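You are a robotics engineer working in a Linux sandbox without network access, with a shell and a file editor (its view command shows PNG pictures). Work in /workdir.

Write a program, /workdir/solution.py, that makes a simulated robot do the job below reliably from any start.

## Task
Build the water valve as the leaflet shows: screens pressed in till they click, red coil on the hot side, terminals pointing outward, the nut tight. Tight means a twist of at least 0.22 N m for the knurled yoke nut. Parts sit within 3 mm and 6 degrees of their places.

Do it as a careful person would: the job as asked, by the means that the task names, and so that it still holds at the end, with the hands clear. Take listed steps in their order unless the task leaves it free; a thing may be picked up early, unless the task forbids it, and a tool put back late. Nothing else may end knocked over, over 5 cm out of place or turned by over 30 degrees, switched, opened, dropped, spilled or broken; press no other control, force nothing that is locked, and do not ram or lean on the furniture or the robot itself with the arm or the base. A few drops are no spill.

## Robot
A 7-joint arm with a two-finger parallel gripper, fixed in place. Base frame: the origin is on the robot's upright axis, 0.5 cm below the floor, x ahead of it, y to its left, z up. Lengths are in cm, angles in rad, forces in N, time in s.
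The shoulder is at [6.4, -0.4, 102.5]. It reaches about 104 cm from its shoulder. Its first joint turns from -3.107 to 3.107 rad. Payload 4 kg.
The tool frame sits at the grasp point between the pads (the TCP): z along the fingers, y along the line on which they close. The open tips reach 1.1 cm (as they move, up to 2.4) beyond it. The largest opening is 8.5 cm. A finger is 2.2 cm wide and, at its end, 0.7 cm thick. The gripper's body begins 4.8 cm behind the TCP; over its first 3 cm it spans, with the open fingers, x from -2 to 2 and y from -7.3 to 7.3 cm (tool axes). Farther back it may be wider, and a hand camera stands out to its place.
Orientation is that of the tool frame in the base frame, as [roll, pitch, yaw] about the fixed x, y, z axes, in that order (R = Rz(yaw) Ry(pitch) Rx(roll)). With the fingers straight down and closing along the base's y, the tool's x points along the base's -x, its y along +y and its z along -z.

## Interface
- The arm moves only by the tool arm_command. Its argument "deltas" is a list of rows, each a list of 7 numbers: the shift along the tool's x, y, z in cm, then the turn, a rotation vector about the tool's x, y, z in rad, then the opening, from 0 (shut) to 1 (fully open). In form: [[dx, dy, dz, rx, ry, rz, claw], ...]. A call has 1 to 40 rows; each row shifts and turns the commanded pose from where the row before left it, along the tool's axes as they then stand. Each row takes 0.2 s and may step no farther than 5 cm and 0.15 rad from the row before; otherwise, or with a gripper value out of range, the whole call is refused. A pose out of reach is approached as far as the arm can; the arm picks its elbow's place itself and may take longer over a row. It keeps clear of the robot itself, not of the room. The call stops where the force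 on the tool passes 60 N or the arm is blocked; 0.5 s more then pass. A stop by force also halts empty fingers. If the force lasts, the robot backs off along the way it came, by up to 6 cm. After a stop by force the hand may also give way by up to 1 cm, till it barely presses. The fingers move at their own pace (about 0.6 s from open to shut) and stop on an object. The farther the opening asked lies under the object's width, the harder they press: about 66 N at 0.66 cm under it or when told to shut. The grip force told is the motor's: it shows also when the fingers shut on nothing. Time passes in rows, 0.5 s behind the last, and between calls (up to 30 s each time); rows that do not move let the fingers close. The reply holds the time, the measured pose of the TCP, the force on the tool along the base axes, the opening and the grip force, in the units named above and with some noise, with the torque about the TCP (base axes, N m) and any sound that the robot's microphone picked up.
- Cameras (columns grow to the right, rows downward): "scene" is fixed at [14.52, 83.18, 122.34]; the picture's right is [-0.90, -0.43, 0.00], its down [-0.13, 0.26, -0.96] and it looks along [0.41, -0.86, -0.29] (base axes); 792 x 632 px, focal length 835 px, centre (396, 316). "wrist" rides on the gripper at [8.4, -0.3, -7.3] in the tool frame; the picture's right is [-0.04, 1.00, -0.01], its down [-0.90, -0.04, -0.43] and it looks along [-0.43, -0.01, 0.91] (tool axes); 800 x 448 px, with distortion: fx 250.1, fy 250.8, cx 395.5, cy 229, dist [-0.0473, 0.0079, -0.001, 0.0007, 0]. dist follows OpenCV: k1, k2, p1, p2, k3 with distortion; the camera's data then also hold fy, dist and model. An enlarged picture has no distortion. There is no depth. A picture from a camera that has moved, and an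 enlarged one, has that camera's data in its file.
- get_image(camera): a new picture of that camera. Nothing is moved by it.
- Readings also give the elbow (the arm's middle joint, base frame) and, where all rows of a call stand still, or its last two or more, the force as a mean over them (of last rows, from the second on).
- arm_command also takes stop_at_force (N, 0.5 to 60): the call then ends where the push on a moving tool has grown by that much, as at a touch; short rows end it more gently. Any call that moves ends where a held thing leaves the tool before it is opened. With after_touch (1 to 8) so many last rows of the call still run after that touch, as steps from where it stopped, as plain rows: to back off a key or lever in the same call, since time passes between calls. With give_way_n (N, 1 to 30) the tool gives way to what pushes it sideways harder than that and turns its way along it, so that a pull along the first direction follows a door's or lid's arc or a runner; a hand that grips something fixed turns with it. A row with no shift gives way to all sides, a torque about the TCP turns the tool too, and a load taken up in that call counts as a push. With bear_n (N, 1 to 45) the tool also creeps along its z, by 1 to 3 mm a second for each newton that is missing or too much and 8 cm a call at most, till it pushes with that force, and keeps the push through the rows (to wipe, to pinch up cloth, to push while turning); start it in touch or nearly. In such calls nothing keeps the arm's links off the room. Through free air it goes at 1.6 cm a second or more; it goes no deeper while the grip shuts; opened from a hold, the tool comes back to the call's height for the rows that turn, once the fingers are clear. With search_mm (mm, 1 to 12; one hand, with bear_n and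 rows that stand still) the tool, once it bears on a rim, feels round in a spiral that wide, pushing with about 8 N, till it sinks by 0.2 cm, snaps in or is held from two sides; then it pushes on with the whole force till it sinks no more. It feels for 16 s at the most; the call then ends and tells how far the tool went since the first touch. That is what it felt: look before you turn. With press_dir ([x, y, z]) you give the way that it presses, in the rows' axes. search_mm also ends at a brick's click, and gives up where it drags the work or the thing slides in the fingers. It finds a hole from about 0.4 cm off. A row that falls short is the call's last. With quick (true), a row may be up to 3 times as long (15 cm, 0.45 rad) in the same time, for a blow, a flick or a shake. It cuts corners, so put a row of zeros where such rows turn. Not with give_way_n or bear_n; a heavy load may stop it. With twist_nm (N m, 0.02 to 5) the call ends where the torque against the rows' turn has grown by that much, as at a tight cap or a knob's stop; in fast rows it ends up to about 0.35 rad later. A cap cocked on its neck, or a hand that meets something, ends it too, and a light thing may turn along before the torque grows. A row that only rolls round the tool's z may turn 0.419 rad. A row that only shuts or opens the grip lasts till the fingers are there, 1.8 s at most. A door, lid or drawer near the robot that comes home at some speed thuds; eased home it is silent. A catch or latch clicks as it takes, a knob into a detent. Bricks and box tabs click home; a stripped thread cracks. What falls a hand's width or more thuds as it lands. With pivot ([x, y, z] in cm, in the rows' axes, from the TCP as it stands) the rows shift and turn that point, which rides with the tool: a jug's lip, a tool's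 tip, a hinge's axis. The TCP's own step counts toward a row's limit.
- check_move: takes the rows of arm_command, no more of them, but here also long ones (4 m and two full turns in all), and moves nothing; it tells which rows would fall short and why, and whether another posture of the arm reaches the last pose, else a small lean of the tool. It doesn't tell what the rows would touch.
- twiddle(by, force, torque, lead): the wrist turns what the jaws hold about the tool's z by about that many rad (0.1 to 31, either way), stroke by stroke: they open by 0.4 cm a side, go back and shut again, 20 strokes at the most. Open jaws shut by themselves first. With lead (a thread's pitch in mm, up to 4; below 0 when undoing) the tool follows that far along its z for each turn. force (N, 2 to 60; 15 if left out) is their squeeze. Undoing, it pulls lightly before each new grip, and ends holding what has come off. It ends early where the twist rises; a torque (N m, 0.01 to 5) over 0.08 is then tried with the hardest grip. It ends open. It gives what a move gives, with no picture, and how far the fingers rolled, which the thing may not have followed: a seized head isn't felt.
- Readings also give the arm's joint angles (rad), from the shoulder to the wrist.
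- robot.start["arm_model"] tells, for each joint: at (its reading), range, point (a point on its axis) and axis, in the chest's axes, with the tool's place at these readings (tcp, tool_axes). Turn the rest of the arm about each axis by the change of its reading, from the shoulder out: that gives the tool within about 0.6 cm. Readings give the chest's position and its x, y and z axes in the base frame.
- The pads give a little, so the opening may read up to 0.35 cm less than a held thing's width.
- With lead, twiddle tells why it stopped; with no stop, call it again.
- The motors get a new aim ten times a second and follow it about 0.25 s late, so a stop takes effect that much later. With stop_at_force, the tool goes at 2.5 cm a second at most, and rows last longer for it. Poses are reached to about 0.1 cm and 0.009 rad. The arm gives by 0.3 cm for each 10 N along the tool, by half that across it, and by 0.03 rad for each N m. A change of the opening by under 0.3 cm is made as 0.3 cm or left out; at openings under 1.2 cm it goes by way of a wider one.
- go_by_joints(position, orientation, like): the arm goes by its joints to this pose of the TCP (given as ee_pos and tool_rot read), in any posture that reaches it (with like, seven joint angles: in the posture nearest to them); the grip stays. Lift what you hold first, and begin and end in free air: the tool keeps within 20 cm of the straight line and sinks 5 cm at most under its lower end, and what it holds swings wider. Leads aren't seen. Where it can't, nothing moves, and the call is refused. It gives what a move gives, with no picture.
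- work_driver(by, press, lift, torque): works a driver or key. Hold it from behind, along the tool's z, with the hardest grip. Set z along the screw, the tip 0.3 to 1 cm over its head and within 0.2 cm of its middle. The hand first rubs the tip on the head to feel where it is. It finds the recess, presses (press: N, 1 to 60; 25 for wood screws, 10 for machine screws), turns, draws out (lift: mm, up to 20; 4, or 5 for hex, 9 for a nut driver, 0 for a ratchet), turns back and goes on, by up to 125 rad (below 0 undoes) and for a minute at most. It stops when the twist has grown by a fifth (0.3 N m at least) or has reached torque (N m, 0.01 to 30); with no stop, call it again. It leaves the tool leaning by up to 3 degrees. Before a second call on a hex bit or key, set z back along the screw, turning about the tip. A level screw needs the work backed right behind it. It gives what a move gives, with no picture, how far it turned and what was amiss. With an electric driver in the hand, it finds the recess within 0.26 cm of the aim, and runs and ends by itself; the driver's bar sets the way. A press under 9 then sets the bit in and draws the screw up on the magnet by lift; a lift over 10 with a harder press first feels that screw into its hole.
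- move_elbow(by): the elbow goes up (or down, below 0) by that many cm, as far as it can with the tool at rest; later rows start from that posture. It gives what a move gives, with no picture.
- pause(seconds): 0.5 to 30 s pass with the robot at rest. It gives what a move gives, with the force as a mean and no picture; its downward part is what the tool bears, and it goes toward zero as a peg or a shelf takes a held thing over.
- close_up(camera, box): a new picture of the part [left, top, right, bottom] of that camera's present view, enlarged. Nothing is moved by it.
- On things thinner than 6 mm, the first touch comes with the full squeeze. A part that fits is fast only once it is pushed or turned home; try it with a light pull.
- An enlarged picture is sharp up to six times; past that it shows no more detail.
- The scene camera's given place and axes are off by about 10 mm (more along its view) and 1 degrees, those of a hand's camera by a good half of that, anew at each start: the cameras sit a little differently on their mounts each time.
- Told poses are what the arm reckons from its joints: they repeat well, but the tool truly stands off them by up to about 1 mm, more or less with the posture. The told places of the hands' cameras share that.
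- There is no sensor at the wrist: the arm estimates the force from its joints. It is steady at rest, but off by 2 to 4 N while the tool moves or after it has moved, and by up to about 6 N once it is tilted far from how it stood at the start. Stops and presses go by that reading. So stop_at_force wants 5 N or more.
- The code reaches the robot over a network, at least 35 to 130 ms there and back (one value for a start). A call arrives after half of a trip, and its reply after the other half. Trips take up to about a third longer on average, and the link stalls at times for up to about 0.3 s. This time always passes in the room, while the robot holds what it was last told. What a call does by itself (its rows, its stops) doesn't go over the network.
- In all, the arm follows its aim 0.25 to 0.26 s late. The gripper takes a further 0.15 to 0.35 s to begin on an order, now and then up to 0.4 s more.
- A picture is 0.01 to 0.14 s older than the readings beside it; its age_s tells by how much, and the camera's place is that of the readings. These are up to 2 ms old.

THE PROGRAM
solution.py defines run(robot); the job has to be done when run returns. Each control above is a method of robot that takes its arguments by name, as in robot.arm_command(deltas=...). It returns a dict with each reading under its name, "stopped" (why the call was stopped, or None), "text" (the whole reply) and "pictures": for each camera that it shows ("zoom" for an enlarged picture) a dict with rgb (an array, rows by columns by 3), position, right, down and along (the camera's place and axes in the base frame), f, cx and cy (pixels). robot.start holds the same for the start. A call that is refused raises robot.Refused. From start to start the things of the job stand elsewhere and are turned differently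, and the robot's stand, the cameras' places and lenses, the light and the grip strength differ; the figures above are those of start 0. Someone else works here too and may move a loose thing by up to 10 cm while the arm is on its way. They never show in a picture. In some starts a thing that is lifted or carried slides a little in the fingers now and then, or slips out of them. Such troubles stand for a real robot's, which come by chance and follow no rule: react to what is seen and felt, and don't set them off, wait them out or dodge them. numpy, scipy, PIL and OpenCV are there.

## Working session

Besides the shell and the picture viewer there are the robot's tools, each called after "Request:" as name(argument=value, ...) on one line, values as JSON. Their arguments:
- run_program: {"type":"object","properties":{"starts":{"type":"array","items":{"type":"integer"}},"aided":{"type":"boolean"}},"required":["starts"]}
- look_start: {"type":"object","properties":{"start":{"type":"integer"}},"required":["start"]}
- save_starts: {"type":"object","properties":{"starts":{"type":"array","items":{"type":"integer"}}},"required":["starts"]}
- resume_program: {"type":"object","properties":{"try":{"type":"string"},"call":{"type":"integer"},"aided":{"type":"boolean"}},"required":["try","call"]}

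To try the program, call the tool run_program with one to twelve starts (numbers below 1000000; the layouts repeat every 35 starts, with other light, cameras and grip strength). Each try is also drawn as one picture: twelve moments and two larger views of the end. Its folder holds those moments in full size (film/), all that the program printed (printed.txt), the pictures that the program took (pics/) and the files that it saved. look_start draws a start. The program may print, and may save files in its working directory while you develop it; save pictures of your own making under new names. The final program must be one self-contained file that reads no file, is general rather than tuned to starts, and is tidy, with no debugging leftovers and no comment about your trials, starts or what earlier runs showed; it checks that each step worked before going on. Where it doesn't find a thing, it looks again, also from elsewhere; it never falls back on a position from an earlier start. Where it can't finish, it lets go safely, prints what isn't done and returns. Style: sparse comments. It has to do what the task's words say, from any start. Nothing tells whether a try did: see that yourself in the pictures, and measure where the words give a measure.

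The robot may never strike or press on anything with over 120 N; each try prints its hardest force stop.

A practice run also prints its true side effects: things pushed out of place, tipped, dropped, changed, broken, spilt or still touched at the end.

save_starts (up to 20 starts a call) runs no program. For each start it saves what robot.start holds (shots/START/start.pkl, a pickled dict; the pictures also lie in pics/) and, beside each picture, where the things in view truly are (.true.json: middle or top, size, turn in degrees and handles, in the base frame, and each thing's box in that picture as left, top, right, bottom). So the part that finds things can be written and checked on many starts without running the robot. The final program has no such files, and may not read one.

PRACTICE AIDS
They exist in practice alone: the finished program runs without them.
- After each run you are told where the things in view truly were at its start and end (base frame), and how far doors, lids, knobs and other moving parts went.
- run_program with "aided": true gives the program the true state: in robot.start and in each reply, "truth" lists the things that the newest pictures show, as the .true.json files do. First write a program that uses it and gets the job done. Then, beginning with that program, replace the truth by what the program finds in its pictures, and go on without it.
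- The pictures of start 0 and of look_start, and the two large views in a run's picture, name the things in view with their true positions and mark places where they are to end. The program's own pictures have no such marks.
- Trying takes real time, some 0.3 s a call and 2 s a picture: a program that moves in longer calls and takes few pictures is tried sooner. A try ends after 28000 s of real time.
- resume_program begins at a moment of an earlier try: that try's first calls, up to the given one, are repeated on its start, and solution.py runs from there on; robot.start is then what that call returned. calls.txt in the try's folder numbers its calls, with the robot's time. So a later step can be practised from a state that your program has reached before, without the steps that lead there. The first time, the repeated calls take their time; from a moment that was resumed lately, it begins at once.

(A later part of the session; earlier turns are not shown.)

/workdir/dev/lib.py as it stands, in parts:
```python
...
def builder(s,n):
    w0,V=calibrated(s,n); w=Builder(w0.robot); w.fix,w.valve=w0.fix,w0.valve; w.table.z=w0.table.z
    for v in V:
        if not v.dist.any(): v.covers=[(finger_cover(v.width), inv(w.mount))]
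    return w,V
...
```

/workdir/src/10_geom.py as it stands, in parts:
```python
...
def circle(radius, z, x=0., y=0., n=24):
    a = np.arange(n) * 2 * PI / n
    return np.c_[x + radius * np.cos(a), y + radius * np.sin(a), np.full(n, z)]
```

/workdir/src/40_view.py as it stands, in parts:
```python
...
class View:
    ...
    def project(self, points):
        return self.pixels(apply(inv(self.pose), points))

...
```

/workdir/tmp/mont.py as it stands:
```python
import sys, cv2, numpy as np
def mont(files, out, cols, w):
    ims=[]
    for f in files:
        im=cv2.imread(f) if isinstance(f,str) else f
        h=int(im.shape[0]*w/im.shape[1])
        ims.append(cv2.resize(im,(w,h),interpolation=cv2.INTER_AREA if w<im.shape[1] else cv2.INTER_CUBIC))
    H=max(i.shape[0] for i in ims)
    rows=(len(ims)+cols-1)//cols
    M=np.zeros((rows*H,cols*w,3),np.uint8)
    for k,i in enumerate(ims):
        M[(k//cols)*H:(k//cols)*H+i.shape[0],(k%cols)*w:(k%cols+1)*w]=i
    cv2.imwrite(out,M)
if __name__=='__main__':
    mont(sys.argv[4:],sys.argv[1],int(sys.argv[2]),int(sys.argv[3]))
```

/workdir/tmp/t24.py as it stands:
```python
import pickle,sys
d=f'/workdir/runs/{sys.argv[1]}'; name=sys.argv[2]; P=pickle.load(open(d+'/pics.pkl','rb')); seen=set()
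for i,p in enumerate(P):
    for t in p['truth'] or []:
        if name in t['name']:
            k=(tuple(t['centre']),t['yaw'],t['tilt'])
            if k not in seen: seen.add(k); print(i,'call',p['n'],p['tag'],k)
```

```bash
cd /workdir && sed -n 272,308p runs/017_start37/log.txt | cut -c1-300; python3 tmp/t24.py 017_start37 screen; echo; sed -n 802,836p runs/017_start35/log.txt | cut -c1-300; python3 tmp/t24.py 017_start35 guide
```

```text
guess [85.61  40.    75.346] [screen0:0.28@[82.8 39.7 76.4], screen90:0.26@[83.7 39.5 76.2], screen90:0.25@[83.4 39.5 76.2]]
# 194 arm_com 14  329.1 [79.82, -17.92, 110.74] F [-2.0, -1.5, 0.5] Tz 0.04 w 8.47 0.0 q7 0.093 el 129
# 195 PIC 94 close_up screen
guess [ 92.41  -20.4    75.346] [screen0:0.54@[ 89.9 -23.6  76.4], screen121:0.41@[ 90.2 -23.3  75.9], screen90:0.41@[ 89.7 -23.8  76.2]]
# 196 arm_com 14  333.8 [74.68, 31.7, 110.78] F [0.1, -1.1, 0.9] Tz 0.08 w 8.47 0.0 q7 0.072 el 130
# 197 PIC 95 close_up screen
guess [91.61  40.    75.346] [screen100:0.29@[87.8 40.9 76.2], screen0:0.27@[92.8 39.6 76.4], screen90:0.25@[93.5 39.3 76.2]]
SURVEY [rack0:0.88@[52.4 34.1 76. ], plunger0:0.81@[51.9 32.2 77.1], plunger0:0.84@[52.8 36.  77.1], yoke0:0.98@[59.2  3.7 75.9], red coil0:0.88@[50.8 11.1 76.6], blue coil0:0.90@[71.4 -0.4 76.6], nut0:0.80@[46.9 19.2 76.6], guide0:0.99@[55.1 25.1 78. ], guide0:1.02@[66.7 29.2 78. ], diaphragm0:0.89
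grip screen121:0.60@[52.9 10.4 75.9] cost 31.85 8.83 w 1.8157508143338355 z [-0.437 -0.412 -0.8  ] x [ 0.315  0.763 -0.565]
# 198 arm_com 15  342.0 [52.88, 10.33, 84.92] F [-0.8, -1.1, 1.0] Tz -0.07 w 5.48 0.0 q7 -0.644 el 136
# 199 PIC 96 close_up screen
# 200 arm_com 15  345.7 [53.04, 10.31, 84.97] F [-1.8, -1.3, -0.8] Tz 0.0 w 5.48 0.1 q7 0.915 el 137
# 201 PIC 97 close_up screen
close screen121:0.60@[52.9 10.4 75.9] -> [screen121:0.53@[52.9 10.2 76. ], screen119:0.57@[52.9 10.2 76. ], screen92:0.54@[53.  10.4 76. ]] screen109:0.75@[52.9 10.3 76. ]
grip screen109:0.75@[52.9 10.3 76. ] cost 30.23 7.41 w 1.8157508143338355 z [-0.446 -0.402 -0.8  ] x [ 0.332  0.756 -0.565]
# 202 arm_com 6  351.9 [55.26, 11.67, 81.55] F [-0.3, -1.5, -1.4] Tz 0.12 w 2.59 0.1 q7 0.754 el 119
# 203 arm_com 15 {'stop_at_force': 8} 354.3 [54.36, 10.89, 80.04] F [-0.6, -2.1, 1.4] Tz -0.06 w 2.59 0.1 q7 0.747 el 119 stopped in row 10: the force on the tool changed by as much as was asked; the commanded pose now lies on the row's line, as far along as the tool got
# 204 arm_com 9 {'stop_at_force': 8} 355.6 [54.39, 10.87, 80.06] F [-0.1, -1.9, 2.9] Tz 0.02 w 2.59 0.0 q7 0.749 el 119 stopped in row 4: the force on the tool changed by as much as was asked; the commanded pose now lies on the row's line, as far along as the tool got
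MISHAP the fingers met something beside the screen
===== ('screen', 1) the fingers met something beside the screen
# 205 arm_com 3  356.8 [54.39, 10.87, 80.06] F [-0.2, -1.8, 3.2] Tz 0.02 w 2.59 0.8 q7 0.749 el 119
# 206 arm_com 2  358.1 [54.38, 10.86, 79.93] F [-0.9, -1.5, -1.3] Tz 0.2 w 3.59 0.1 q7 0.749 el 119
# 207 arm_com 6  359.9 [56.36, 12.68, 83.6] F [-0.9, -0.8, -1.5] Tz -0.06 w 3.59 0.1 q7 0.761 el 118
===== ('screen', 1) None
grip screen109:0.75@[52.9 10.3 76. ] cost 30.23 7.41 w 1.8157508143338355 z [-0.446 -0.402 -0.8  ] x [ 0.332  0.756 -0.565]
# 208 arm_com 20  367.1 [52.94, 10.35, 84.93] F [-0.1, -1.1, 1.2] Tz -0.09 w 5.51 0.1 q7 -0.675 el 135
# 209 PIC 98 close_up screen
# 210 arm_com 15  370.8 [52.96, 10.36, 84.96] F [-1.3, -1.0, 0.4] Tz 0.01 w 5.51 0.1 q7 0.883 el 137
# 211 PIC 99 close_up screen
close screen109:0.75@[52.9 10.3 76. ] -> [screen109:0.68@[52.9 10.5 75.8], screen118:0.76@[52.9 10.4 75.9], screen91:0.51@[53.  10.4 75.7]] screen115:0.80@[53.  10.5 75.9]
grip screen118:0.76@[52.9 10.4 75.9] cost 32.67 8.86 w 1.8157508143338355 z [-0.48  -0.361 -0.8  ] x [ 0.397  0.724 -0.565]
# 212 arm_com 12  378.1 [55.82, 12.53, 80.92] F [-0.4, -1.5, -0.7] Tz 0.05 w 2.59 0.0 q7 0.679 el 117
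# 213 arm_com 15 {'stop_at_force': 8} 380.9 [54.76, 11.72, 79.2] F [-1.2, -1.0, 0.0] Tz -0.06 w 2.59 0.1 q7 0.674 el 118 stopped in row 11: the force on the tool changed by as much as was asked; the commanded pose now lies on the row's line, as far along as the tool got
# 214 arm_com 7 {'stop_at_force': 8} 382.2 [54.63, 11.64, 79.04] F [0.0, -2.1, -1.4] Tz -0.02 w 2.59 0.1 q7 0.672 el 118 stopped in row 4: the force on the tool changed by as much as was asked; the commanded pose now lies on the row's line, as far along as the tool got
MISHAP the fingers met something beside the screen
===== ('screen', 1) the fingers met something beside the screen
# 215 arm_com 3  383.4 [54.64, 11.63, 79.08] F [-0.1, -2.1, -1.4] Tz -0.03 w 2.59 0.1 q7 0.672 el 118
0 call 3  ((71.9, 31.8, 76.3), -160.0, 0)
0 call 3  ((56.6, 13.0, 76.3), 117.0, 0)
57 call 126 screen ((52.9, 10.3, 76.0), 147.0, 109)
98 call 209 screen ((52.9, 10.4, 75.9), 147.0, 115)
100 call 219 screen ((52.9, 10.4, 75.9), 147.0, 116)

# 543 PIC 207 close_up guide
guess [93.6   24.    83.077] [guide0:0.24@[95.2 28.5 85.7], guide97:0.14@[98.4 23.2 84.1]]
guess [80.4   57.2   83.077] [guide97:0.22@[78.6 53.1 84.1], guide0:0.18@[76.9 54.6 85.7]]
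guess [82.8   53.2   83.077] [guide0:0.36@[76.  53.9 85.7], guide97:0.21@[78.2 54.3 84.1]]
guess [97.6   22.8   83.077] [guide0:0.29@[97.  18.4 85.7], guide97:0.26@[99.8 19.6 84.1]]
SURVEY [rack0:0.87@[66.3 14.3 83.8], red coil0:0.93@[44.4 20.8 84.3], blue coil0:0.89@[45.4 35.  84.3], yoke0:0.96@[ 57.7 -17.6  83.6], nut0:0.90@[48.  13.3 84.3], guide97:0.69@[49.5 14.3 84.1]]
grip guide97:0.69@[49.5 14.3 84.1] cost 6.03 5.37 w 1.2650556376251054 z [-0.178 -0.536 -0.825] x [ 0.26   0.783 -0.565]
# 544 arm_com 12  899.5 [49.57, 14.4, 93.06] F [0.8, -1.6, 0.7] Tz 0.11 w 5.53 0.0 q7 -0.944 el 140
# 545 PIC 208 close_up guide
# 546 arm_com 15  903.2 [49.6, 14.39, 93.1] F [1.6, 0.7, -0.2] Tz 0.05 w 5.53 0.0 q7 0.735 el 139
# 547 PIC 209 close_up guide
close guide97:0.69@[49.5 14.3 84.1] -> [guide97:0.80@[49.3 14.5 84.1], guide0:0.29@[49.8 16.  86. ]] guide99:0.83@[49.3 14.5 84.1]
grip guide97:0.80@[49.3 14.5 84.1] cost 4.98 4.57 w 1.2650556376251054 z [-0.236 -0.513 -0.825] x [ 0.345  0.75  -0.565]
# 548 arm_com 7  906.5 [51.1, 18.33, 88.82] F [0.3, 0.1, -0.2] Tz 0.03 w 2.85 0.0 q7 0.421 el 127
# 549 arm_com 15 {'stop_at_force': 8} 909.1 [50.69, 17.31, 87.32] F [0.6, 0.0, -0.1] Tz 0.08 w 2.85 0.0 q7 0.408 el 127 stopped in row 10: the force on the tool changed by as much as was asked; the commanded pose now lies on the row's line, as far along as the tool got
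# 550 arm_com 8 {'stop_at_force': 8} 910.3 [50.69, 17.31, 87.29] F [-0.5, 0.0, -1.1] Tz 0.2 w 2.85 0.1 q7 0.408 el 127 stopped in row 4: the force on the tool changed by as much as was asked; the commanded pose now lies on the row's line, as far along as the tool got
MISHAP the fingers met something beside the guide
===== ('guide', -1) the fingers met something beside the guide
# 551 arm_com 3  911.5 [50.71, 17.4, 87.29] F [0.1, -0.5, -1.1] Tz 0.14 w 2.85 0.0 q7 0.408 el 127
# 552 arm_com 2  912.8 [50.7, 17.36, 87.23] F [0.6, -1.2, -0.8] Tz 0.04 w 3.85 0.0 q7 0.414 el 127
# 553 arm_com 6  914.5 [51.78, 19.7, 90.98] F [0.5, -1.2, -0.7] Tz 0.04 w 3.85 0.1 q7 0.449 el 127
===== ('guide', -1) None
grip guide97:0.80@[49.3 14.5 84.1] cost 4.98 4.57 w 1.2650556376251054 z [-0.236 -0.513 -0.825] x [ 0.345  0.75  -0.565]
# 554 arm_com 22  919.8 [49.43, 14.52, 93.07] F [1.6, 1.0, -0.2] Tz 0.15 w 5.53 0.0 q7 -1.0 el 140
# 555 PIC 210 close_up guide
# 556 arm_com 15  923.5 [49.42, 14.5, 93.11] F [1.3, -1.0, 1.1] Tz 0.07 w 5.53 0.0 q7 0.681 el 140
# 557 PIC 211 close_up guide
close guide97:0.80@[49.3 14.5 84.1] -> [guide97:0.84@[49.3 14.4 84.1], guide0:0.24@[50.1 15.4 85.6]] guide99:0.86@[49.2 14.4 84.1]
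grip guide97:0.84@[49.3 14.4 84.1] cost 5.12 4.57 w 1.2650556376251054 z [-0.217 -0.521 -0.825] x [ 0.318  0.762 -0.565]
# 558 arm_com 6  925.9 [50.95, 18.38, 88.85] F [1.1, 0.4, -1.6] Tz -0.07 w 2.85 0.1 q7 0.475 el 128
# 559 arm_com 15 {'stop_at_force': 8} 928.5 [50.48, 17.28, 87.25] F [0.3, 0.2, -0.9] Tz 0.19 w 2.85 0.1 q7 0.464 el 128 stopped in row 10: the force on the tool changed by as much as was asked; the commanded pose now lies on the row's line, as far along as the tool got
# 560 arm_com 8 {'stop_at_force': 8} 929.7 [50.47, 17.27, 87.25] F [1.4, 0.1, -0.5] Tz 0.11 w 2.85 0.0 q7 0.457 el 128 stopped in row 4: the force on the tool changed by as much as was asked; the commanded pose now lies on the row's line, as far along as the tool got
MISHAP the fingers met something beside the guide
===== ('guide', -1) the fingers met something beside the guide
# 561 arm_com 3  930.9 [50.48, 17.28, 87.26] F [1.5, 0.1, -0.5] Tz 0.11 w 2.85 0.1 q7 0.457 el 128
0 call 3  ((47.4, 0.9, 85.8), 127.0, 0)
0 call 3  ((52.9, 38.5, 85.8), -124.0, 0)
96 call 303 guide ((49.4, 14.5, 84.1), 177.0, 99)
141 call 401 guide ((63.8, 2.8, 94.3), -85.0, 0)
142 call 410 guide ((63.7, 3.0, 89.0), -84.0, 0)
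210 call 555 guide ((49.3, 14.5, 84.1), -173.0, 98)
212 call 565 guide ((49.3, 14.4, 84.1), -173.0, 98)
214 call 575 guide ((49.3, 14.4, 84.1), -171.0, 98)
216 call 585 guide ((49.3, 14.3, 84.1), -169.0, 98)
224 call 636 guide ((56.3, 25.8, 85.8), 128.0, 0)
226 call 646 guide ((63.0, -3.4, 94.0), 2.0, 0)
227 call 652 guide ((63.0, -3.4, 89.0), 3.0, 0)
296 call 1020 nut ((63.1, -3.4, 89.0), 3.0, 0)
```

```bash
cd /workdir && python3 tmp/t24.py 017_start31 diaphragm; sed -n 255,384p runs/017_start31/log.txt | grep -v "^# .*arm_com" | cut -c1-170 | grep -n "" | sed -n 12,75p; cat dev/lib.py | head -80
```

```text
0 call 3  ((72.1, 20.5, 85.0), 140.0, 0)
0 call 3  ((62.7, 16.2, 85.0), -10.0, 0)
67 call 169 diaphragm ((63.9, 3.0, 91.2), 86.0, 4)
68 call 177 diaphragm ((63.8, 3.2, 88.3), 84.0, 0)
71 call 198 diaphragm ((66.8, 6.0, 85.5), 53.0, 180)
12:# 206 PIC 75 get_image diaphragm
13:# 208 PIC 76 get_image diaphragm
14:# 210 PIC 77 get_image diaphragm
15:# 212 PIC 78 get_image diaphragm
16:# 214 PIC 79 get_image diaphragm
17:# 216 PIC 80 get_image diaphragm
18:# 218 PIC 81 get_image diaphragm
19:# 220 PIC 82 get_image diaphragm
20:# 222 PIC 83 get_image diaphragm
21:# 224 PIC 84 get_image diaphragm
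22:# 226 PIC 85 get_image diaphragm
23:# 228 PIC 86 get_image diaphragm
24:# 230 PIC 87 close_up diaphragm
25:guess [83.6   20.4   84.127] [diaphragm180:0.30@[84.1 19.4 85.1], diaphragm0:0.25@[84.4 20.  85.1], diaphragm109:0.25@[84.  19.7 85.1]]
26:# 232 PIC 88 close_up diaphragm
27:guess [ 65.6   -32.     84.127] [diaphragm180:0.26@[ 67.7 -30.8  85.1], diaphragm109:0.24@[ 65.7 -30.   85.1], diaphragm0:0.21@[ 66.7 -30.4  85.1]]
28:# 234 PIC 89 close_up diaphragm
29:guess [ 76.8   -23.6    84.127] [diaphragm180:0.33@[ 77.9 -23.4  85.1], diaphragm0:0.27@[ 77.9 -24.   85.1], diaphragm109:0.23@[ 77.4 -23.4  85.1]]
30:guess [ 63.2   -38.4    84.127] [diaphragm109:0.30@[ 62.7 -40.3  85.1], diaphragm0:0.25@[ 62.6 -40.   85.1], diaphragm180:0.23@[ 63.2 -40.1  85.1]]
31:# 236 PIC 90 close_up diaphragm
32:guess [43.2   47.2   84.127] [diaphragm0:0.17@[42.9 49.9 85.1], diaphragm109:0.17@[42.9 50.  85.1], diaphragm180:0.17@[42.8 50.  85.1]]
33:guess [ 62.4   -34.8    84.127] [diaphragm0:0.19@[ 60.3 -35.7  85.1], diaphragm109:0.17@[ 60.6 -35.9  85.1], diaphragm180:0.07@[ 61.1 -35.9  85.1]]
34:# 238 PIC 91 close_up diaphragm
35:guess [ 63.2   -30.     84.127] [diaphragm109:0.26@[ 61.  -30.2  85.1], diaphragm180:0.26@[ 62.3 -30.6  85.1], diaphragm0:0.21@[ 62.5 -30.2  85.1]]
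36:guess [ 60.4   -31.2    84.127] [diaphragm109:0.32@[ 59.4 -30.9  85.1], diaphragm180:0.24@[ 60.4 -31.2  85.1], diaphragm0:0.22@[ 59.9 -30.7  85.1]]
37:guess [ 61.6   -36.     84.127] [diaphragm180:0.33@[ 59.  -36.9  85.1], diaphragm0:0.27@[ 59.  -37.1  85.1], diaphragm109:0.25@[ 59.9 -35.6  85.1]]
38:# 240 PIC 92 close_up diaphragm
39:guess [ 56.4   -33.6    84.127] [diaphragm180:0.34@[ 58.8 -33.4  85.1], diaphragm0:0.30@[ 58.7 -32.8  85.1], diaphragm109:0.27@[ 58.7 -33.3  85.1]]
40:guess [ 58.4   -34.     84.127] [diaphragm180:0.33@[ 58.8 -33.4  85.1], diaphragm0:0.30@[ 58.6 -32.8  85.1], diaphragm109:0.28@[ 58.7 -33.3  85.1]]
41:# 242 PIC 93 close_up diaphragm
42:guess [38.8   -5.2   84.127] [diaphragm0:0.23@[37.4 -7.1 85.1], diaphragm109:0.21@[37.3 -6.8 85.1], diaphragm180:0.06@[37.8 -7.1 85.1]]
43:guess [ 59.6   -36.     84.127] [diaphragm180:0.31@[ 59.  -36.9  85.1], diaphragm0:0.27@[ 58.7 -36.3  85.1], diaphragm109:0.24@[ 59.  -37.8  85.1]]
44:# 244 PIC 94 close_up diaphragm
45:guess [ 34.8   -14.4    84.127] [diaphragm180:0.20@[ 34.7 -12.7  85.1], diaphragm0:0.20@[ 37.3 -13.5  85.1], diaphragm109:0.18@[ 34.9 -12.5  85.1]]
46:guess [ 59.2   -32.     84.127] [diaphragm0:0.30@[ 58.7 -32.9  85.1], diaphragm109:0.27@[ 58.5 -33.2  85.1], diaphragm180:0.26@[ 58.  -32.8  85.1]]
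47:# 246 PIC 95 close_up diaphragm
48:guess [ 66.8   -36.4    84.127] [diaphragm109:0.23@[ 64.5 -37.1  85.1], diaphragm180:0.22@[ 65.6 -37.3  85.1], diaphragm0:0.14@[ 64.9 -37.8  85.1]]
49:guess [ 58.    -28.8    84.127] [diaphragm109:0.28@[ 58.8 -30.7  85.1], diaphragm0:0.23@[ 60.  -29.2  85.1], diaphragm180:0.12@[ 59.8 -29.   85.1]]
50:guess [ 62.8   -27.2    84.127] [diaphragm0:0.29@[ 63.  -29.7  85.1], diaphragm109:0.26@[ 63.1 -29.9  85.1], diaphragm180:0.24@[ 62.5 -28.   85.1]]
51:# 248 PIC 96 close_up diaphragm
52:# 250 PIC 97 close_up diaphragm
53:# 252 PIC 98 close_up diaphragm
54:guess [54.453 -5.835 84.566] [diaphragm0:0.28@[53.9 -6.8 85.2], diaphragm109:0.13@[58.5 -6.8 85.6], diaphragm180:0.08@[57.7 -4.2 85.5]]
55:guess [55.199  0.805 84.566] [diaphragm0:0.23@[57.3 -2.4 85.7], diaphragm109:0.16@[54.4  1.1 85.9], diaphragm180:0.03@[57.5 -2.6 85.6]]
56:guess [55.945  7.446 84.566] [diaphragm0:0.32@[55.5  8.5 85.1], diaphragm109:0.14@[60.2  7.6 85.5], diaphragm180:0.01@[58.6  5.4 85.5]]
57:guess [59.987 -6.457 84.566] [diaphragm0:0.39@[ 55.9 -10.4  85.4], diaphragm108:0.27@[ 56.1 -10.6  85.3], diaphragm180:0.05@[57.  -4.2 85.6]]
58:guess [60.733  0.184 84.566] [diaphragm0:0.09@[63.3  3.6 85.6], diaphragm180:0.04@[63.8  3.6 85.5], diaphragm109:0.02@[63.3  3.6 85.5]]
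59:guess [61.479  6.825 84.566] [diaphragm0:0.07@[63.2  3.5 85.5], diaphragm180:0.04@[63.6  3.2 85.5], diaphragm109:0.02@[64.5  4.9 85.5]]
60:guess [66.075 -7.14  84.566] [diaphragm0:0.45@[66.6 -8.1 85. ], diaphragm109:0.33@[66.3 -7.6 85.6], diaphragm180:0.25@[66.8 -6.9 85.7]]
61:guess [66.82  -0.499 84.566] [diaphragm109:0.18@[65.1  2.2 85.5], diaphragm180:0.14@[63.3  3.8 85.5], diaphragm0:0.07@[63.2  3.5 85.5]]
62:guess [67.566  6.141 84.566] [diaphragm0:0.18@[64.4  4.1 85.5], diaphragm180:0.16@[64.4  3.6 85.5], diaphragm109:0.15@[65.   4.6 85.6]]
63:guess [60.25  -3.124 86.759] [diaphragm180:0.28@[57.1 -2.4 87.7], diaphragm110:0.27@[61.7 -3.6 87.2], diaphragm0:0.14@[57.7 -2.5 87.7]]
64:guess [60.25  -3.124 89.061] [diaphragm0:0.22@[64.8 -5.1 90. ], diaphragm109:0.17@[64.8 -4.3 90. ], diaphragm180:0.17@[57.2 -1.5 90.1]]
65:guess [60.25  -3.124 92.35 ] [diaphragm179:0.30@[60.1 -2.2 93.2], diaphragm109:0.30@[64.1 -3.4 93.1], diaphragm0:0.13@[63.4 -3.4 93.4]]
66:guess [60.995  3.517 86.759] [diaphragm180:0.85@[63.8  3.2 87.5], diaphragm0:0.79@[63.8  3.2 88.3], diaphragm109:0.48@[64.2  3.8 87.7]]
67:guess [60.995  3.517 89.061] [diaphragm0:0.72@[63.9  3.2 88.9], diaphragm109:0.31@[63.5  2.8 89.9], diaphragm180:0.24@[64.2  3.  89.9]]
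68:guess [60.995  3.517 92.35 ] [diaphragm0:0.28@[62.7  4.1 93.2], diaphragm109:0.23@[64.3  2.6 93.3], diaphragm180:0.18@[62.6  4.  93. ]]
69:# 254 PIC 99 close_up diaphragm
70:guess [49.2    4.4   84.127] [diaphragm180:0.21@[48.6  4.9 85.1], diaphragm0:0.08@[48.9  4.6 85.1], diaphragm109:0.02@[48.5  4.5 85.1]]
71:# 256 PIC 100 close_up diaphragm
72:guess [49.2   15.6   84.127] [diaphragm180:0.39@[48.9 14.3 85.1], diaphragm109:0.36@[50.6 14.3 85.1], diaphragm0:0.36@[50.6 14.3 85.1]]
73:# 258 PIC 101 close_up diaphragm
74:guess [46.4   -2.    84.127] [diaphragm0:0.69@[46.2 -2.1 85.1], diaphragm180:0.63@[46.3 -2.1 85.1], diaphragm109:0.36@[48.2 -3.  85.1]]
75:guess [48.4   20.8   84.127] [diaphragm109:0.30@[49.5 21.4 85.1], diaphragm180:0.29@[47.9 21.2 85.1], diaphragm0:0.20@[47.9 21.3 85.1]]
import glob, pickle, sys, json, os
exec(compile(''.join(open(f).read() for f in sorted(glob.glob('/workdir/src/*.py'))), 'all_src', 'exec'))
sys.path.insert(0, '/workdir/tmp')
from mont import mont
np.set_printoptions(suppress=True, linewidth=200, precision=3)
def load(f):
    o = pickle.load(open(f, 'rb'))
    v = View(list(o['pictures'].values())[0]); v.o = o
    return v
def draw(items, views=None):
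    ims = {}
    for v, s, M, c in items:
        im = ims.setdefault(id(v), v.rgb[:, :, ::-1].copy())
        for u in outline(v, s, M, c)[1]:
            cv2.circle(im, tuple(int(a) for a in np.round(u * 16)), 14, (255, 0, 255), -1, cv2.LINE_AA, 4)
    return list(ims.values())
def tri(obs):
    A = np.zeros((3, 3)); b = np.zeros(3)
    for v, uv in obs:
        d = unit(v.on_level(uv, 0) - v.pose[:3, 3]); P = np.eye(3) - np.outer(d, d); A += P; b += P @ v.pose[:3, 3]
    return np.linalg.solve(A, b)
def truth(s):
    T = {}
    for c in ('scene', 'wrist'):
        for t in json.load(open(f'/workdir/shots/{s}/pics/000_{c}.true.json'))['things']: T[(t['name'], tuple(t['centre']))] = t
    return list(T.values())
def table_z(s): return float(np.median([t['foot_top_z'][0] for t in truth(s)]))
class Fake:
    def __init__(s, run):
        s.start = pickle.load(open(run + '/start.pkl', 'rb')); s.start['pictures'] = {'wrist': rawpic(run + '/pics/000_wrist.png')}
def rawpic(f):
    return dict(json.load(open(f[:-4] + '.json')), rgb=cv2.imread(f)[:, :, ::-1])
def pics(run, w=None):
    P = pickle.load(open(run + '/pics.pkl', 'rb')); F = sorted(glob.glob(run + '/pics/*.png'), key=lambda f: int(os.path.basename(f).split('_')[0]))[2:]
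    assert len(P) == len(F), (len(P), len(F))
    V = []
    for p, f in zip(P, F):
        v = View(rawpic(f)); v.__dict__.update(p); v.file = f; V.append(v)
        if w is not None:
            v.pose = v.told @ w.fix
            if v.dist.any(): v.open = open_sight(v, w.mount, v.width)
    return V
NOM={'coil yoke':(8.8,2.6,1.1),'diaphragm':(2.2,2.2,1.7),'plunger':(.66,.66,2.8),'plunger guide':(2.2,2.2,5.5),'red coil':(4.5,2.8,2.6),'inlet screen':(1.98,1.98,2.),'knurled yoke nut':(2.8,2.8,2.5)}
def true_scale(s):
    lo=np.zeros(2); hi=np.ones(2)*9
    for t in truth(s):
        if t['name'] in NOM and t['tilt']<3:
            for k,j in ((0,0),(1,2)):
                lo[k]=max(lo[k],(t['size'][j]-.05)/NOM[t['name']][j]); hi[k]=min(hi[k],(t['size'][j]+.05)/NOM[t['name']][j])
    return (lo+hi)/2,(hi-lo)/2
def calibrated(s,n='008'):
    run=f'/workdir/runs/{n}_start{s}'; w=Workplace(Fake(run)); w.fix,pose,sc=pickle.load(open(run+'/cal.pkl','rb')); w.valve=Thing('valve',pose,sc); w.table.z=pose[2,3]
    return w,pics(run,w)
KN={'plunger guide':'guide','coil yoke':'yoke','inlet screen':'screen','knurled yoke nut':'nut','plunger rack':'rack'}
def short(t): return f"{t.kind[:5]}{round(np.degrees(t.tilt))}:{t.score:.2f}"+(f"({t.parts[0]:.2f},{t.parts[1]:.2f})" if hasattr(t,'parts') else '')
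log=print
def builder(s,n):
    w0,V=calibrated(s,n); w=Builder(w0.robot); w.fix,w.valve=w0.fix,w0.valve; w.table.z=w0.table.z
    for v in V:
        if not v.dist.any(): v.covers=[(finger_cover(v.width), inv(w.mount))]
    return w,V
def bright(im,g=.6): return np.uint8(255*(im/255.)**g)
def label(im,t):
    im=np.ascontiguousarray(im); cv2.putText(im,str(t),(8,30),0,.9,(0,255,255),2); return im
```

```bash
cd /workdir && cat src/40_view.py
```

```text
# ---------------------------------------------------------------- pictures

class View:
    """A picture and the told pose of its camera."""

    def __init__(self, picture):
        self.rgb = np.ascontiguousarray(picture['rgb'], np.uint8)
        self.size = np.array(self.rgb.shape[1::-1])
        self.focal = np.array([picture['f'], picture.get('fy', picture['f'])], float)
        self.centre = np.array([picture['cx'], picture['cy']], float)
        self.dist = np.array(picture.get('dist', np.zeros(5)), float)
        axes = np.array([picture['right'], picture['down'], picture['along']], float).T
        self.told = frame(picture['position'], Rotation.from_matrix(axes).as_rotvec())
        self.pose, self.covers = self.told, []

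    def pixels(self, points):
        """Pixels of points that are given in the camera's frame."""
        depth = np.maximum(points[..., 2], .1)
        x, y = np.clip(points[..., 0] / depth, -4, 4), np.clip(points[..., 1] / depth, -4, 4)
        if self.dist.any():
            k1, k2, p1, p2, k3 = self.dist
            rr = x * x + y * y
            gain = np.maximum(1 + rr * (k1 + rr * (k2 + rr * k3)), .7)
            x, y = (x * gain + 2 * p1 * x * y + p2 * (rr + 2 * x * x),
                    y * gain + 2 * p2 * x * y + p1 * (rr + 2 * y * y))
        return np.stack([x, y], -1) * self.focal + self.centre

    def project(self, points):
        return self.pixels(apply(inv(self.pose), points))

    def inside(self, uv, margin=0):
        return ((uv >= margin) & (uv <= self.size - 1 - margin)).all(-1)

    def on_level(self, uv, z):
        """Where the rays of these pixels meet the height z."""
        uv = np.asarray(uv, float)
        rays = np.concatenate([(uv - self.centre) / self.focal, np.ones(uv.shape[:-1] + (1,))], -1)
        for _ in range(25 if self.dist.any() else 0):
            rays[..., :2] -= .4 * (self.pixels(rays) - uv) / self.focal
        rays = rays @ self.pose[:3, :3].T
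        return self.pose[:3, 3] + rays * (z - self.pose[2, 3]) / np.minimum(rays[..., 2:], -.05)

    @property
    @lru_cache(9)
    def log(self):
        return np.log(cv2.GaussianBlur(self.rgb.astype(np.float32), (0, 0), .7) + 25)

    @property
    @lru_cache(3)
    def colours(self):
        """For each colour class a map from 0 to 1. The table is the picture's main green-blue tint."""
        soft = cv2.GaussianBlur(self.rgb.astype(np.float32), (0, 0), .6 if self.dist.any() else 1.2)
        red, green, blue = np.moveaxis(np.log(soft + 8), -1, 0)
        cool, cold, light = green - red, blue - green, soft[..., 1:].max(-1)
        likely = (cool > .16) & (cold > -.8 * cool) & (cold < .7 * cool) & (light > 40)
        if likely.mean() < .01:
            likely = cool >= np.percentile(cool, 99)
        a, b = max(np.median(cool[likely]), .2), np.median(cold[likely])
        tint, bluer = (a * cool + b * cold) / (a * a + b * b), (a * cold - b * cool) / np.hypot(a, b)
        dim = min(.62 * np.percentile(light[likely], 15), 48)
        maps = {
            'table': ramp(tint, .48, .72) * ramp(bluer, .3, .2) * ramp(bluer, -.22, -.12) * ramp(light, .8 * dim, 1.1 * dim),
            'yellow': ramp(cold - .3 * min(b, 0), -.22, -.4) * ramp(cool + .6 * cold, .1, -.05) * ramp(cool - cold, -.3, -.1),
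            'red': ramp(cool, -.25, -.45) * ramp(cool - cold, -.15, -.35),
            'blue': ramp(bluer, .19, .29) * ramp(cold, .2, .32) * ramp(cool, -.15, 0)}
        maps['grey'] = np.clip(1 - sum(maps.values()), 0, 1)
        dark = ramp(np.log((light + 8) / (np.percentile(light[likely], 75) + 8)), 0, -1.6)
        maps['black'] = maps['grey'] * (.45 + .55 * dark) + .15 * maps['table'] * dark
        return {name: m.astype(np.float32) for name, m in maps.items()}

    def sample(self, image, points):
        uv = self.project(points)
        u, v = np.moveaxis(np.clip(np.round(uv), 0, self.size - 1).astype(int), -1, 0)
        return (image[v, u].T * self.inside(uv).T).T

    @property
    @lru_cache(3)
    def grain(self):
        """The direction of the edge at each pixel, as a complex number of twice the angle."""
        z = ((cv2.Sobel(self.log, -1, 1, 0) + 1j * cv2.Sobel(self.log, -1, 0, 1)) ** 2).sum(-1)
        return (z / (np.abs(z) + .3 ** 2)).astype(np.complex64)

    def best_overlay(self, uv, normals, reach, step):
        """Shifts, turns and scales an outline as a whole to where it lies best on the edges."""
        grain = cv2.GaussianBlur(self.grain.view(np.float32).reshape(*self.grain.shape, 2), (0, 0), .7 * step)
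        grain = np.pad(grain[..., 0] + 1j * grain[..., 1], 1)
        line = np.arange(-int(reach / step), int(reach / step) + 1) * step
        shifts = (line[:, None] + 1j * line).ravel()
        points, every = uv @ (1, 1j), len(uv) // 250 + 1
        middle, facing = points.mean(), (normals @ (1, -1j))[::every] ** 2
        notch = 1.2 * step / max(np.std(points), step)
        sizes, turns = (np.arange(-int(most / notch), int(most / notch) + 1) * notch for most in (.14, .05))
        best = (-np.inf, points)
        for factor in np.exp(sizes[:, None] + 1j * turns).ravel():
            if abs(factor - 1) * np.std(points) < .5 * reach:
                moved = middle + (points - middle) * factor
                at = moved[::every] + shifts[:, None]
                u, v = (np.clip(a + 1.5, 0, n + 1).astype(int) for a, n in zip((at.real, at.imag), self.size))
                scores = (grain[v, u] @ facing).real * (1 - .15 * np.abs(shifts / reach) ** 2)
                best = max(best, (scores.max(), moved + shifts[scores.argmax()]), key=lambda b: b[0])
        return np.c_[best[1].real, best[1].imag]

    def nearest_edges(self, uv, normals, reach):
        """Distance along each normal to the likeliest edge, and how clear that edge is."""
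        step = max(.5, reach / 10)
        offsets = np.arange(-26, 27) * step
        sideways = np.linspace(-1, 1, 5)[:, None, None, None] * (2 + step) * (normals[:, ::-1] * (1, -1))[:, None]
        grid = (uv[:, None] + offsets[:, None] * normals[:, None] + sideways).astype(np.float32)
        profile = cv2.remap(self.log, grid.reshape(-1, len(offsets), 2), None, cv2.INTER_LINEAR,
                            borderMode=cv2.BORDER_REPLICATE).reshape(5, len(uv), -1, 3).mean(0)
        slope = ndimage.gaussian_filter1d(profile, 1., axis=1, order=1, mode='nearest')
        strength = norm(slope - .5 * slope.mean(-1, keepdims=True), axis=-1) / min(step, 1.)
        clear = strength ** 2 / (strength ** 2 + .025 ** 2)
        peak = strength >= ndimage.maximum_filter1d(strength, 3, axis=1)
        merit = peak * clear * strength ** .25 * np.exp(-.5 * (offsets / reach) ** 2)
        rows, best = np.arange(len(uv)), merit[:, 1:-1].argmax(1) + 1
        a, b, c = (strength[rows, best + k] for k in (-1, 0, 1))
        fine = np.clip((a - c) / np.minimum(2 * (a - 2 * b + c), -1e-9), -.5, .5)
        return offsets[best] + fine * step, clear[rows, best] * (merit[rows, best] > 0)


def outline(view, shape, M, covers=()):
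    """The visible edge points of a shape that M puts in the camera's frame, their pixels and normals."""
    points, tangents = shape.edges(inv(M)[:3, 3])
    uv = view.pixels(apply(M, points))
    keep = view.inside(uv, 3)
    for cover, C in covers:
        keep &= ~cover.hides(apply(inv(C) @ M, points), inv(C)[:3, 3])
    points, tangents, uv = points[keep], tangents[keep], uv[keep]
    along = unit(view.pixels(apply(M, points + .01 * tangents)) - uv)
    return points, uv, along[:, ::-1] * (1, -1)


def fit(scene, spread, reaches=(.15, .1, .06, .04, .025, .02), start=None):
    """Adjusts x till the shapes of scene(x), a list of (view, shape, M, covers), lie on the pictures' edges.

    spread is how far each entry of x may lie from zero, reaches how far edges are sought in each round.
    Gives x and, for each item, the share of edges found.
    """
    spread = np.array(spread, float)
    free = np.flatnonzero(spread)
    x = np.zeros(len(spread)) if start is None else np.array(start, float)
    for reach in reaches:
        matches, weights, widths, shares = [], [], [], []
        for view, shape, M, covers in scene(x):
            points, uv, normals = outline(view, shape, M, covers)
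            offset = clear = np.zeros(0)
            zoom = width = 1.
            if len(points):
                zoom = view.focal[0] / max(apply(M, points)[:, 2].mean(), 1.)
                width = max(1.5, reach * zoom)
                offset, clear = view.nearest_edges(uv, normals, width)
                if reach > .25:
                    offset = ((view.best_overlay(uv, normals, width, max(.09 * zoom, 1.)) - uv) * normals).sum(1)
                    clear = np.ones(len(uv))
            matches.append((points, uv + offset[:, None] * normals, normals / zoom))
            weights.append(clear)
            widths.append(np.full(len(points), .7 * width / zoom))
            shares.append((np.sqrt(clear) * (np.abs(offset) < width)).sum() / max(len(points), 12))

        def misses(x):
            return np.concatenate([((view.pixels(apply(M, points)) - goal) * normals).sum(1)
                                   for (view, _, M, _), (points, goal, normals) in zip(scene(x), matches)])

        weights, widths, miss = np.concatenate(weights), np.concatenate(widths), misses(x)
        J = np.array([(misses(x + 1e-4 * np.eye(len(x))[i]) - miss) / 1e-4 for i in free]).T
        change = np.zeros(len(free))
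        for soften in (4, 2, 1, 1):
            w = weights / (1 + ((miss + J @ change) / widths / soften) ** 2) ** 2 / (3 * widths) ** 2
            change = -np.linalg.solve((J.T * w) @ J + np.diag(spread[free] ** -2.),
                                      (J.T * w) @ miss + x[free] / spread[free] ** 2)
        x[free] += change
    return x, np.array(shares)



def edge_match(view, shape, M, covers=()):
    """For each visible point of a shape's outline, how well an edge in the picture follows it; 1 at best."""
    _, uv, normals = outline(view, shape, M, covers)
    leeway = max(1., .025 * view.focal[0] / max(M[2, 3], 1.))
    at = np.round(uv + leeway * np.linspace(-1, 1, 5)[:, None, None] * normals)
    u, v = np.clip(at, 0, view.size - 1).astype(int).T
    return (view.grain[v, u].T * (normals @ (1, -1j)) ** 2).real.max(0)


def silhouette(shape, to_pixels, size):
    """Weights that give the mean inside a shape's silhouette less the mean just outside it."""
    mask = np.zeros((size, size), np.uint8)
    for hull in shape.hulls:
        cv2.fillConvexPoly(mask, cv2.convexHull(np.int32(np.round(16 * to_pixels(hull)))), 1, shift=4)
    border = cv2.dilate(mask, np.ones((7, 7), np.uint8)) - mask
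    return np.float32(mask / mask.sum() - border / max(border.sum(), 1))


class Patch:
    """A small, coarse cut-out of a view round a thing, for matching the thing's colour and outline."""
    SIZE = 57

    def __init__(self, view, thing, reach=0.):
        self.view = view
        off = apply(inv(view.pose), thing.middle)
        self.step = thing.radius * view.focal[0] * norm(off) / off[2] ** 2 / 24
        self.margin = int(24 * reach / thing.radius)
        self.corner = view.project(thing.middle) - self.SIZE // 2 * self.step
        layers = np.dstack([view.colours[thing.shape.colour], view.grain.real, view.grain.imag])
        size, fine = self.SIZE + 2 * self.margin, int(self.step) + 1
        origin = self.corner - (self.margin + .5 - .5 / fine) * self.step
        layers = cv2.warpAffine(layers, np.c_[np.eye(2) * self.step / fine, origin], (size * fine,) * 2,
                                flags=cv2.INTER_LINEAR | cv2.WARP_INVERSE_MAP)
        self.layers = cv2.resize(layers, (size, size), interpolation=cv2.INTER_AREA)
        self.layers[..., 1:] = cv2.GaussianBlur(self.layers, (0, 0), .9)[..., 1:] * max(1, .55 * self.step)

    def to_pixels(self, thing):
        return lambda points: (self.view.project(apply(thing.frame, points)) - self.corner) / self.step

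    def contrast(self, thing):
        return (silhouette(thing.shape, self.to_pixels(thing), self.SIZE) * self.layers[..., 0]).sum()

    def best_place(self, thing):
        """The thing, shifted sideways to where it matches best."""
        view, pattern = self.view, np.zeros((self.SIZE,) * 2, complex)
        _, uv, normals = outline(view, thing.shape, inv(view.pose) @ thing.frame)
        u, v = np.clip(np.round((uv - self.corner) / self.step), 0, self.SIZE - 1).astype(int).T
        np.add.at(pattern, (v, u), (normals @ (1, 1j)) ** 2 / max(len(uv), 20))
        pattern = np.dstack([silhouette(thing.shape, self.to_pixels(thing), self.SIZE), pattern.real, pattern.imag])
        _, score, _, at = cv2.minMaxLoc(cv2.matchTemplate(self.layers, np.float32(pattern), cv2.TM_CCORR))
        middle = view.on_level(view.project(thing.middle) + np.subtract(at, self.margin) * self.step, thing.middle[2])
        return thing.at(frame(middle - thing.middle) @ thing.pose, score)
```

```bash
cd /workdir && cat > tmp/t30.py <<'E'
exec(open('/workdir/dev/lib.py').read())
w,V=builder(31,'017')
ims=[]
for i in (96,97,98):
    v=V[i]; im=v.rgb[:,:,::-1].copy()
    u=v.project(np.array([66.8,6.,85.5])); cv2.circle(im,tuple(int(a) for a in u),45,(0,255,255),1); ims.append(im)
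cv2.imwrite('tmp/o.png',np.vstack(ims))
E
python3 tmp/t30.py
```

```text
(no output)
```

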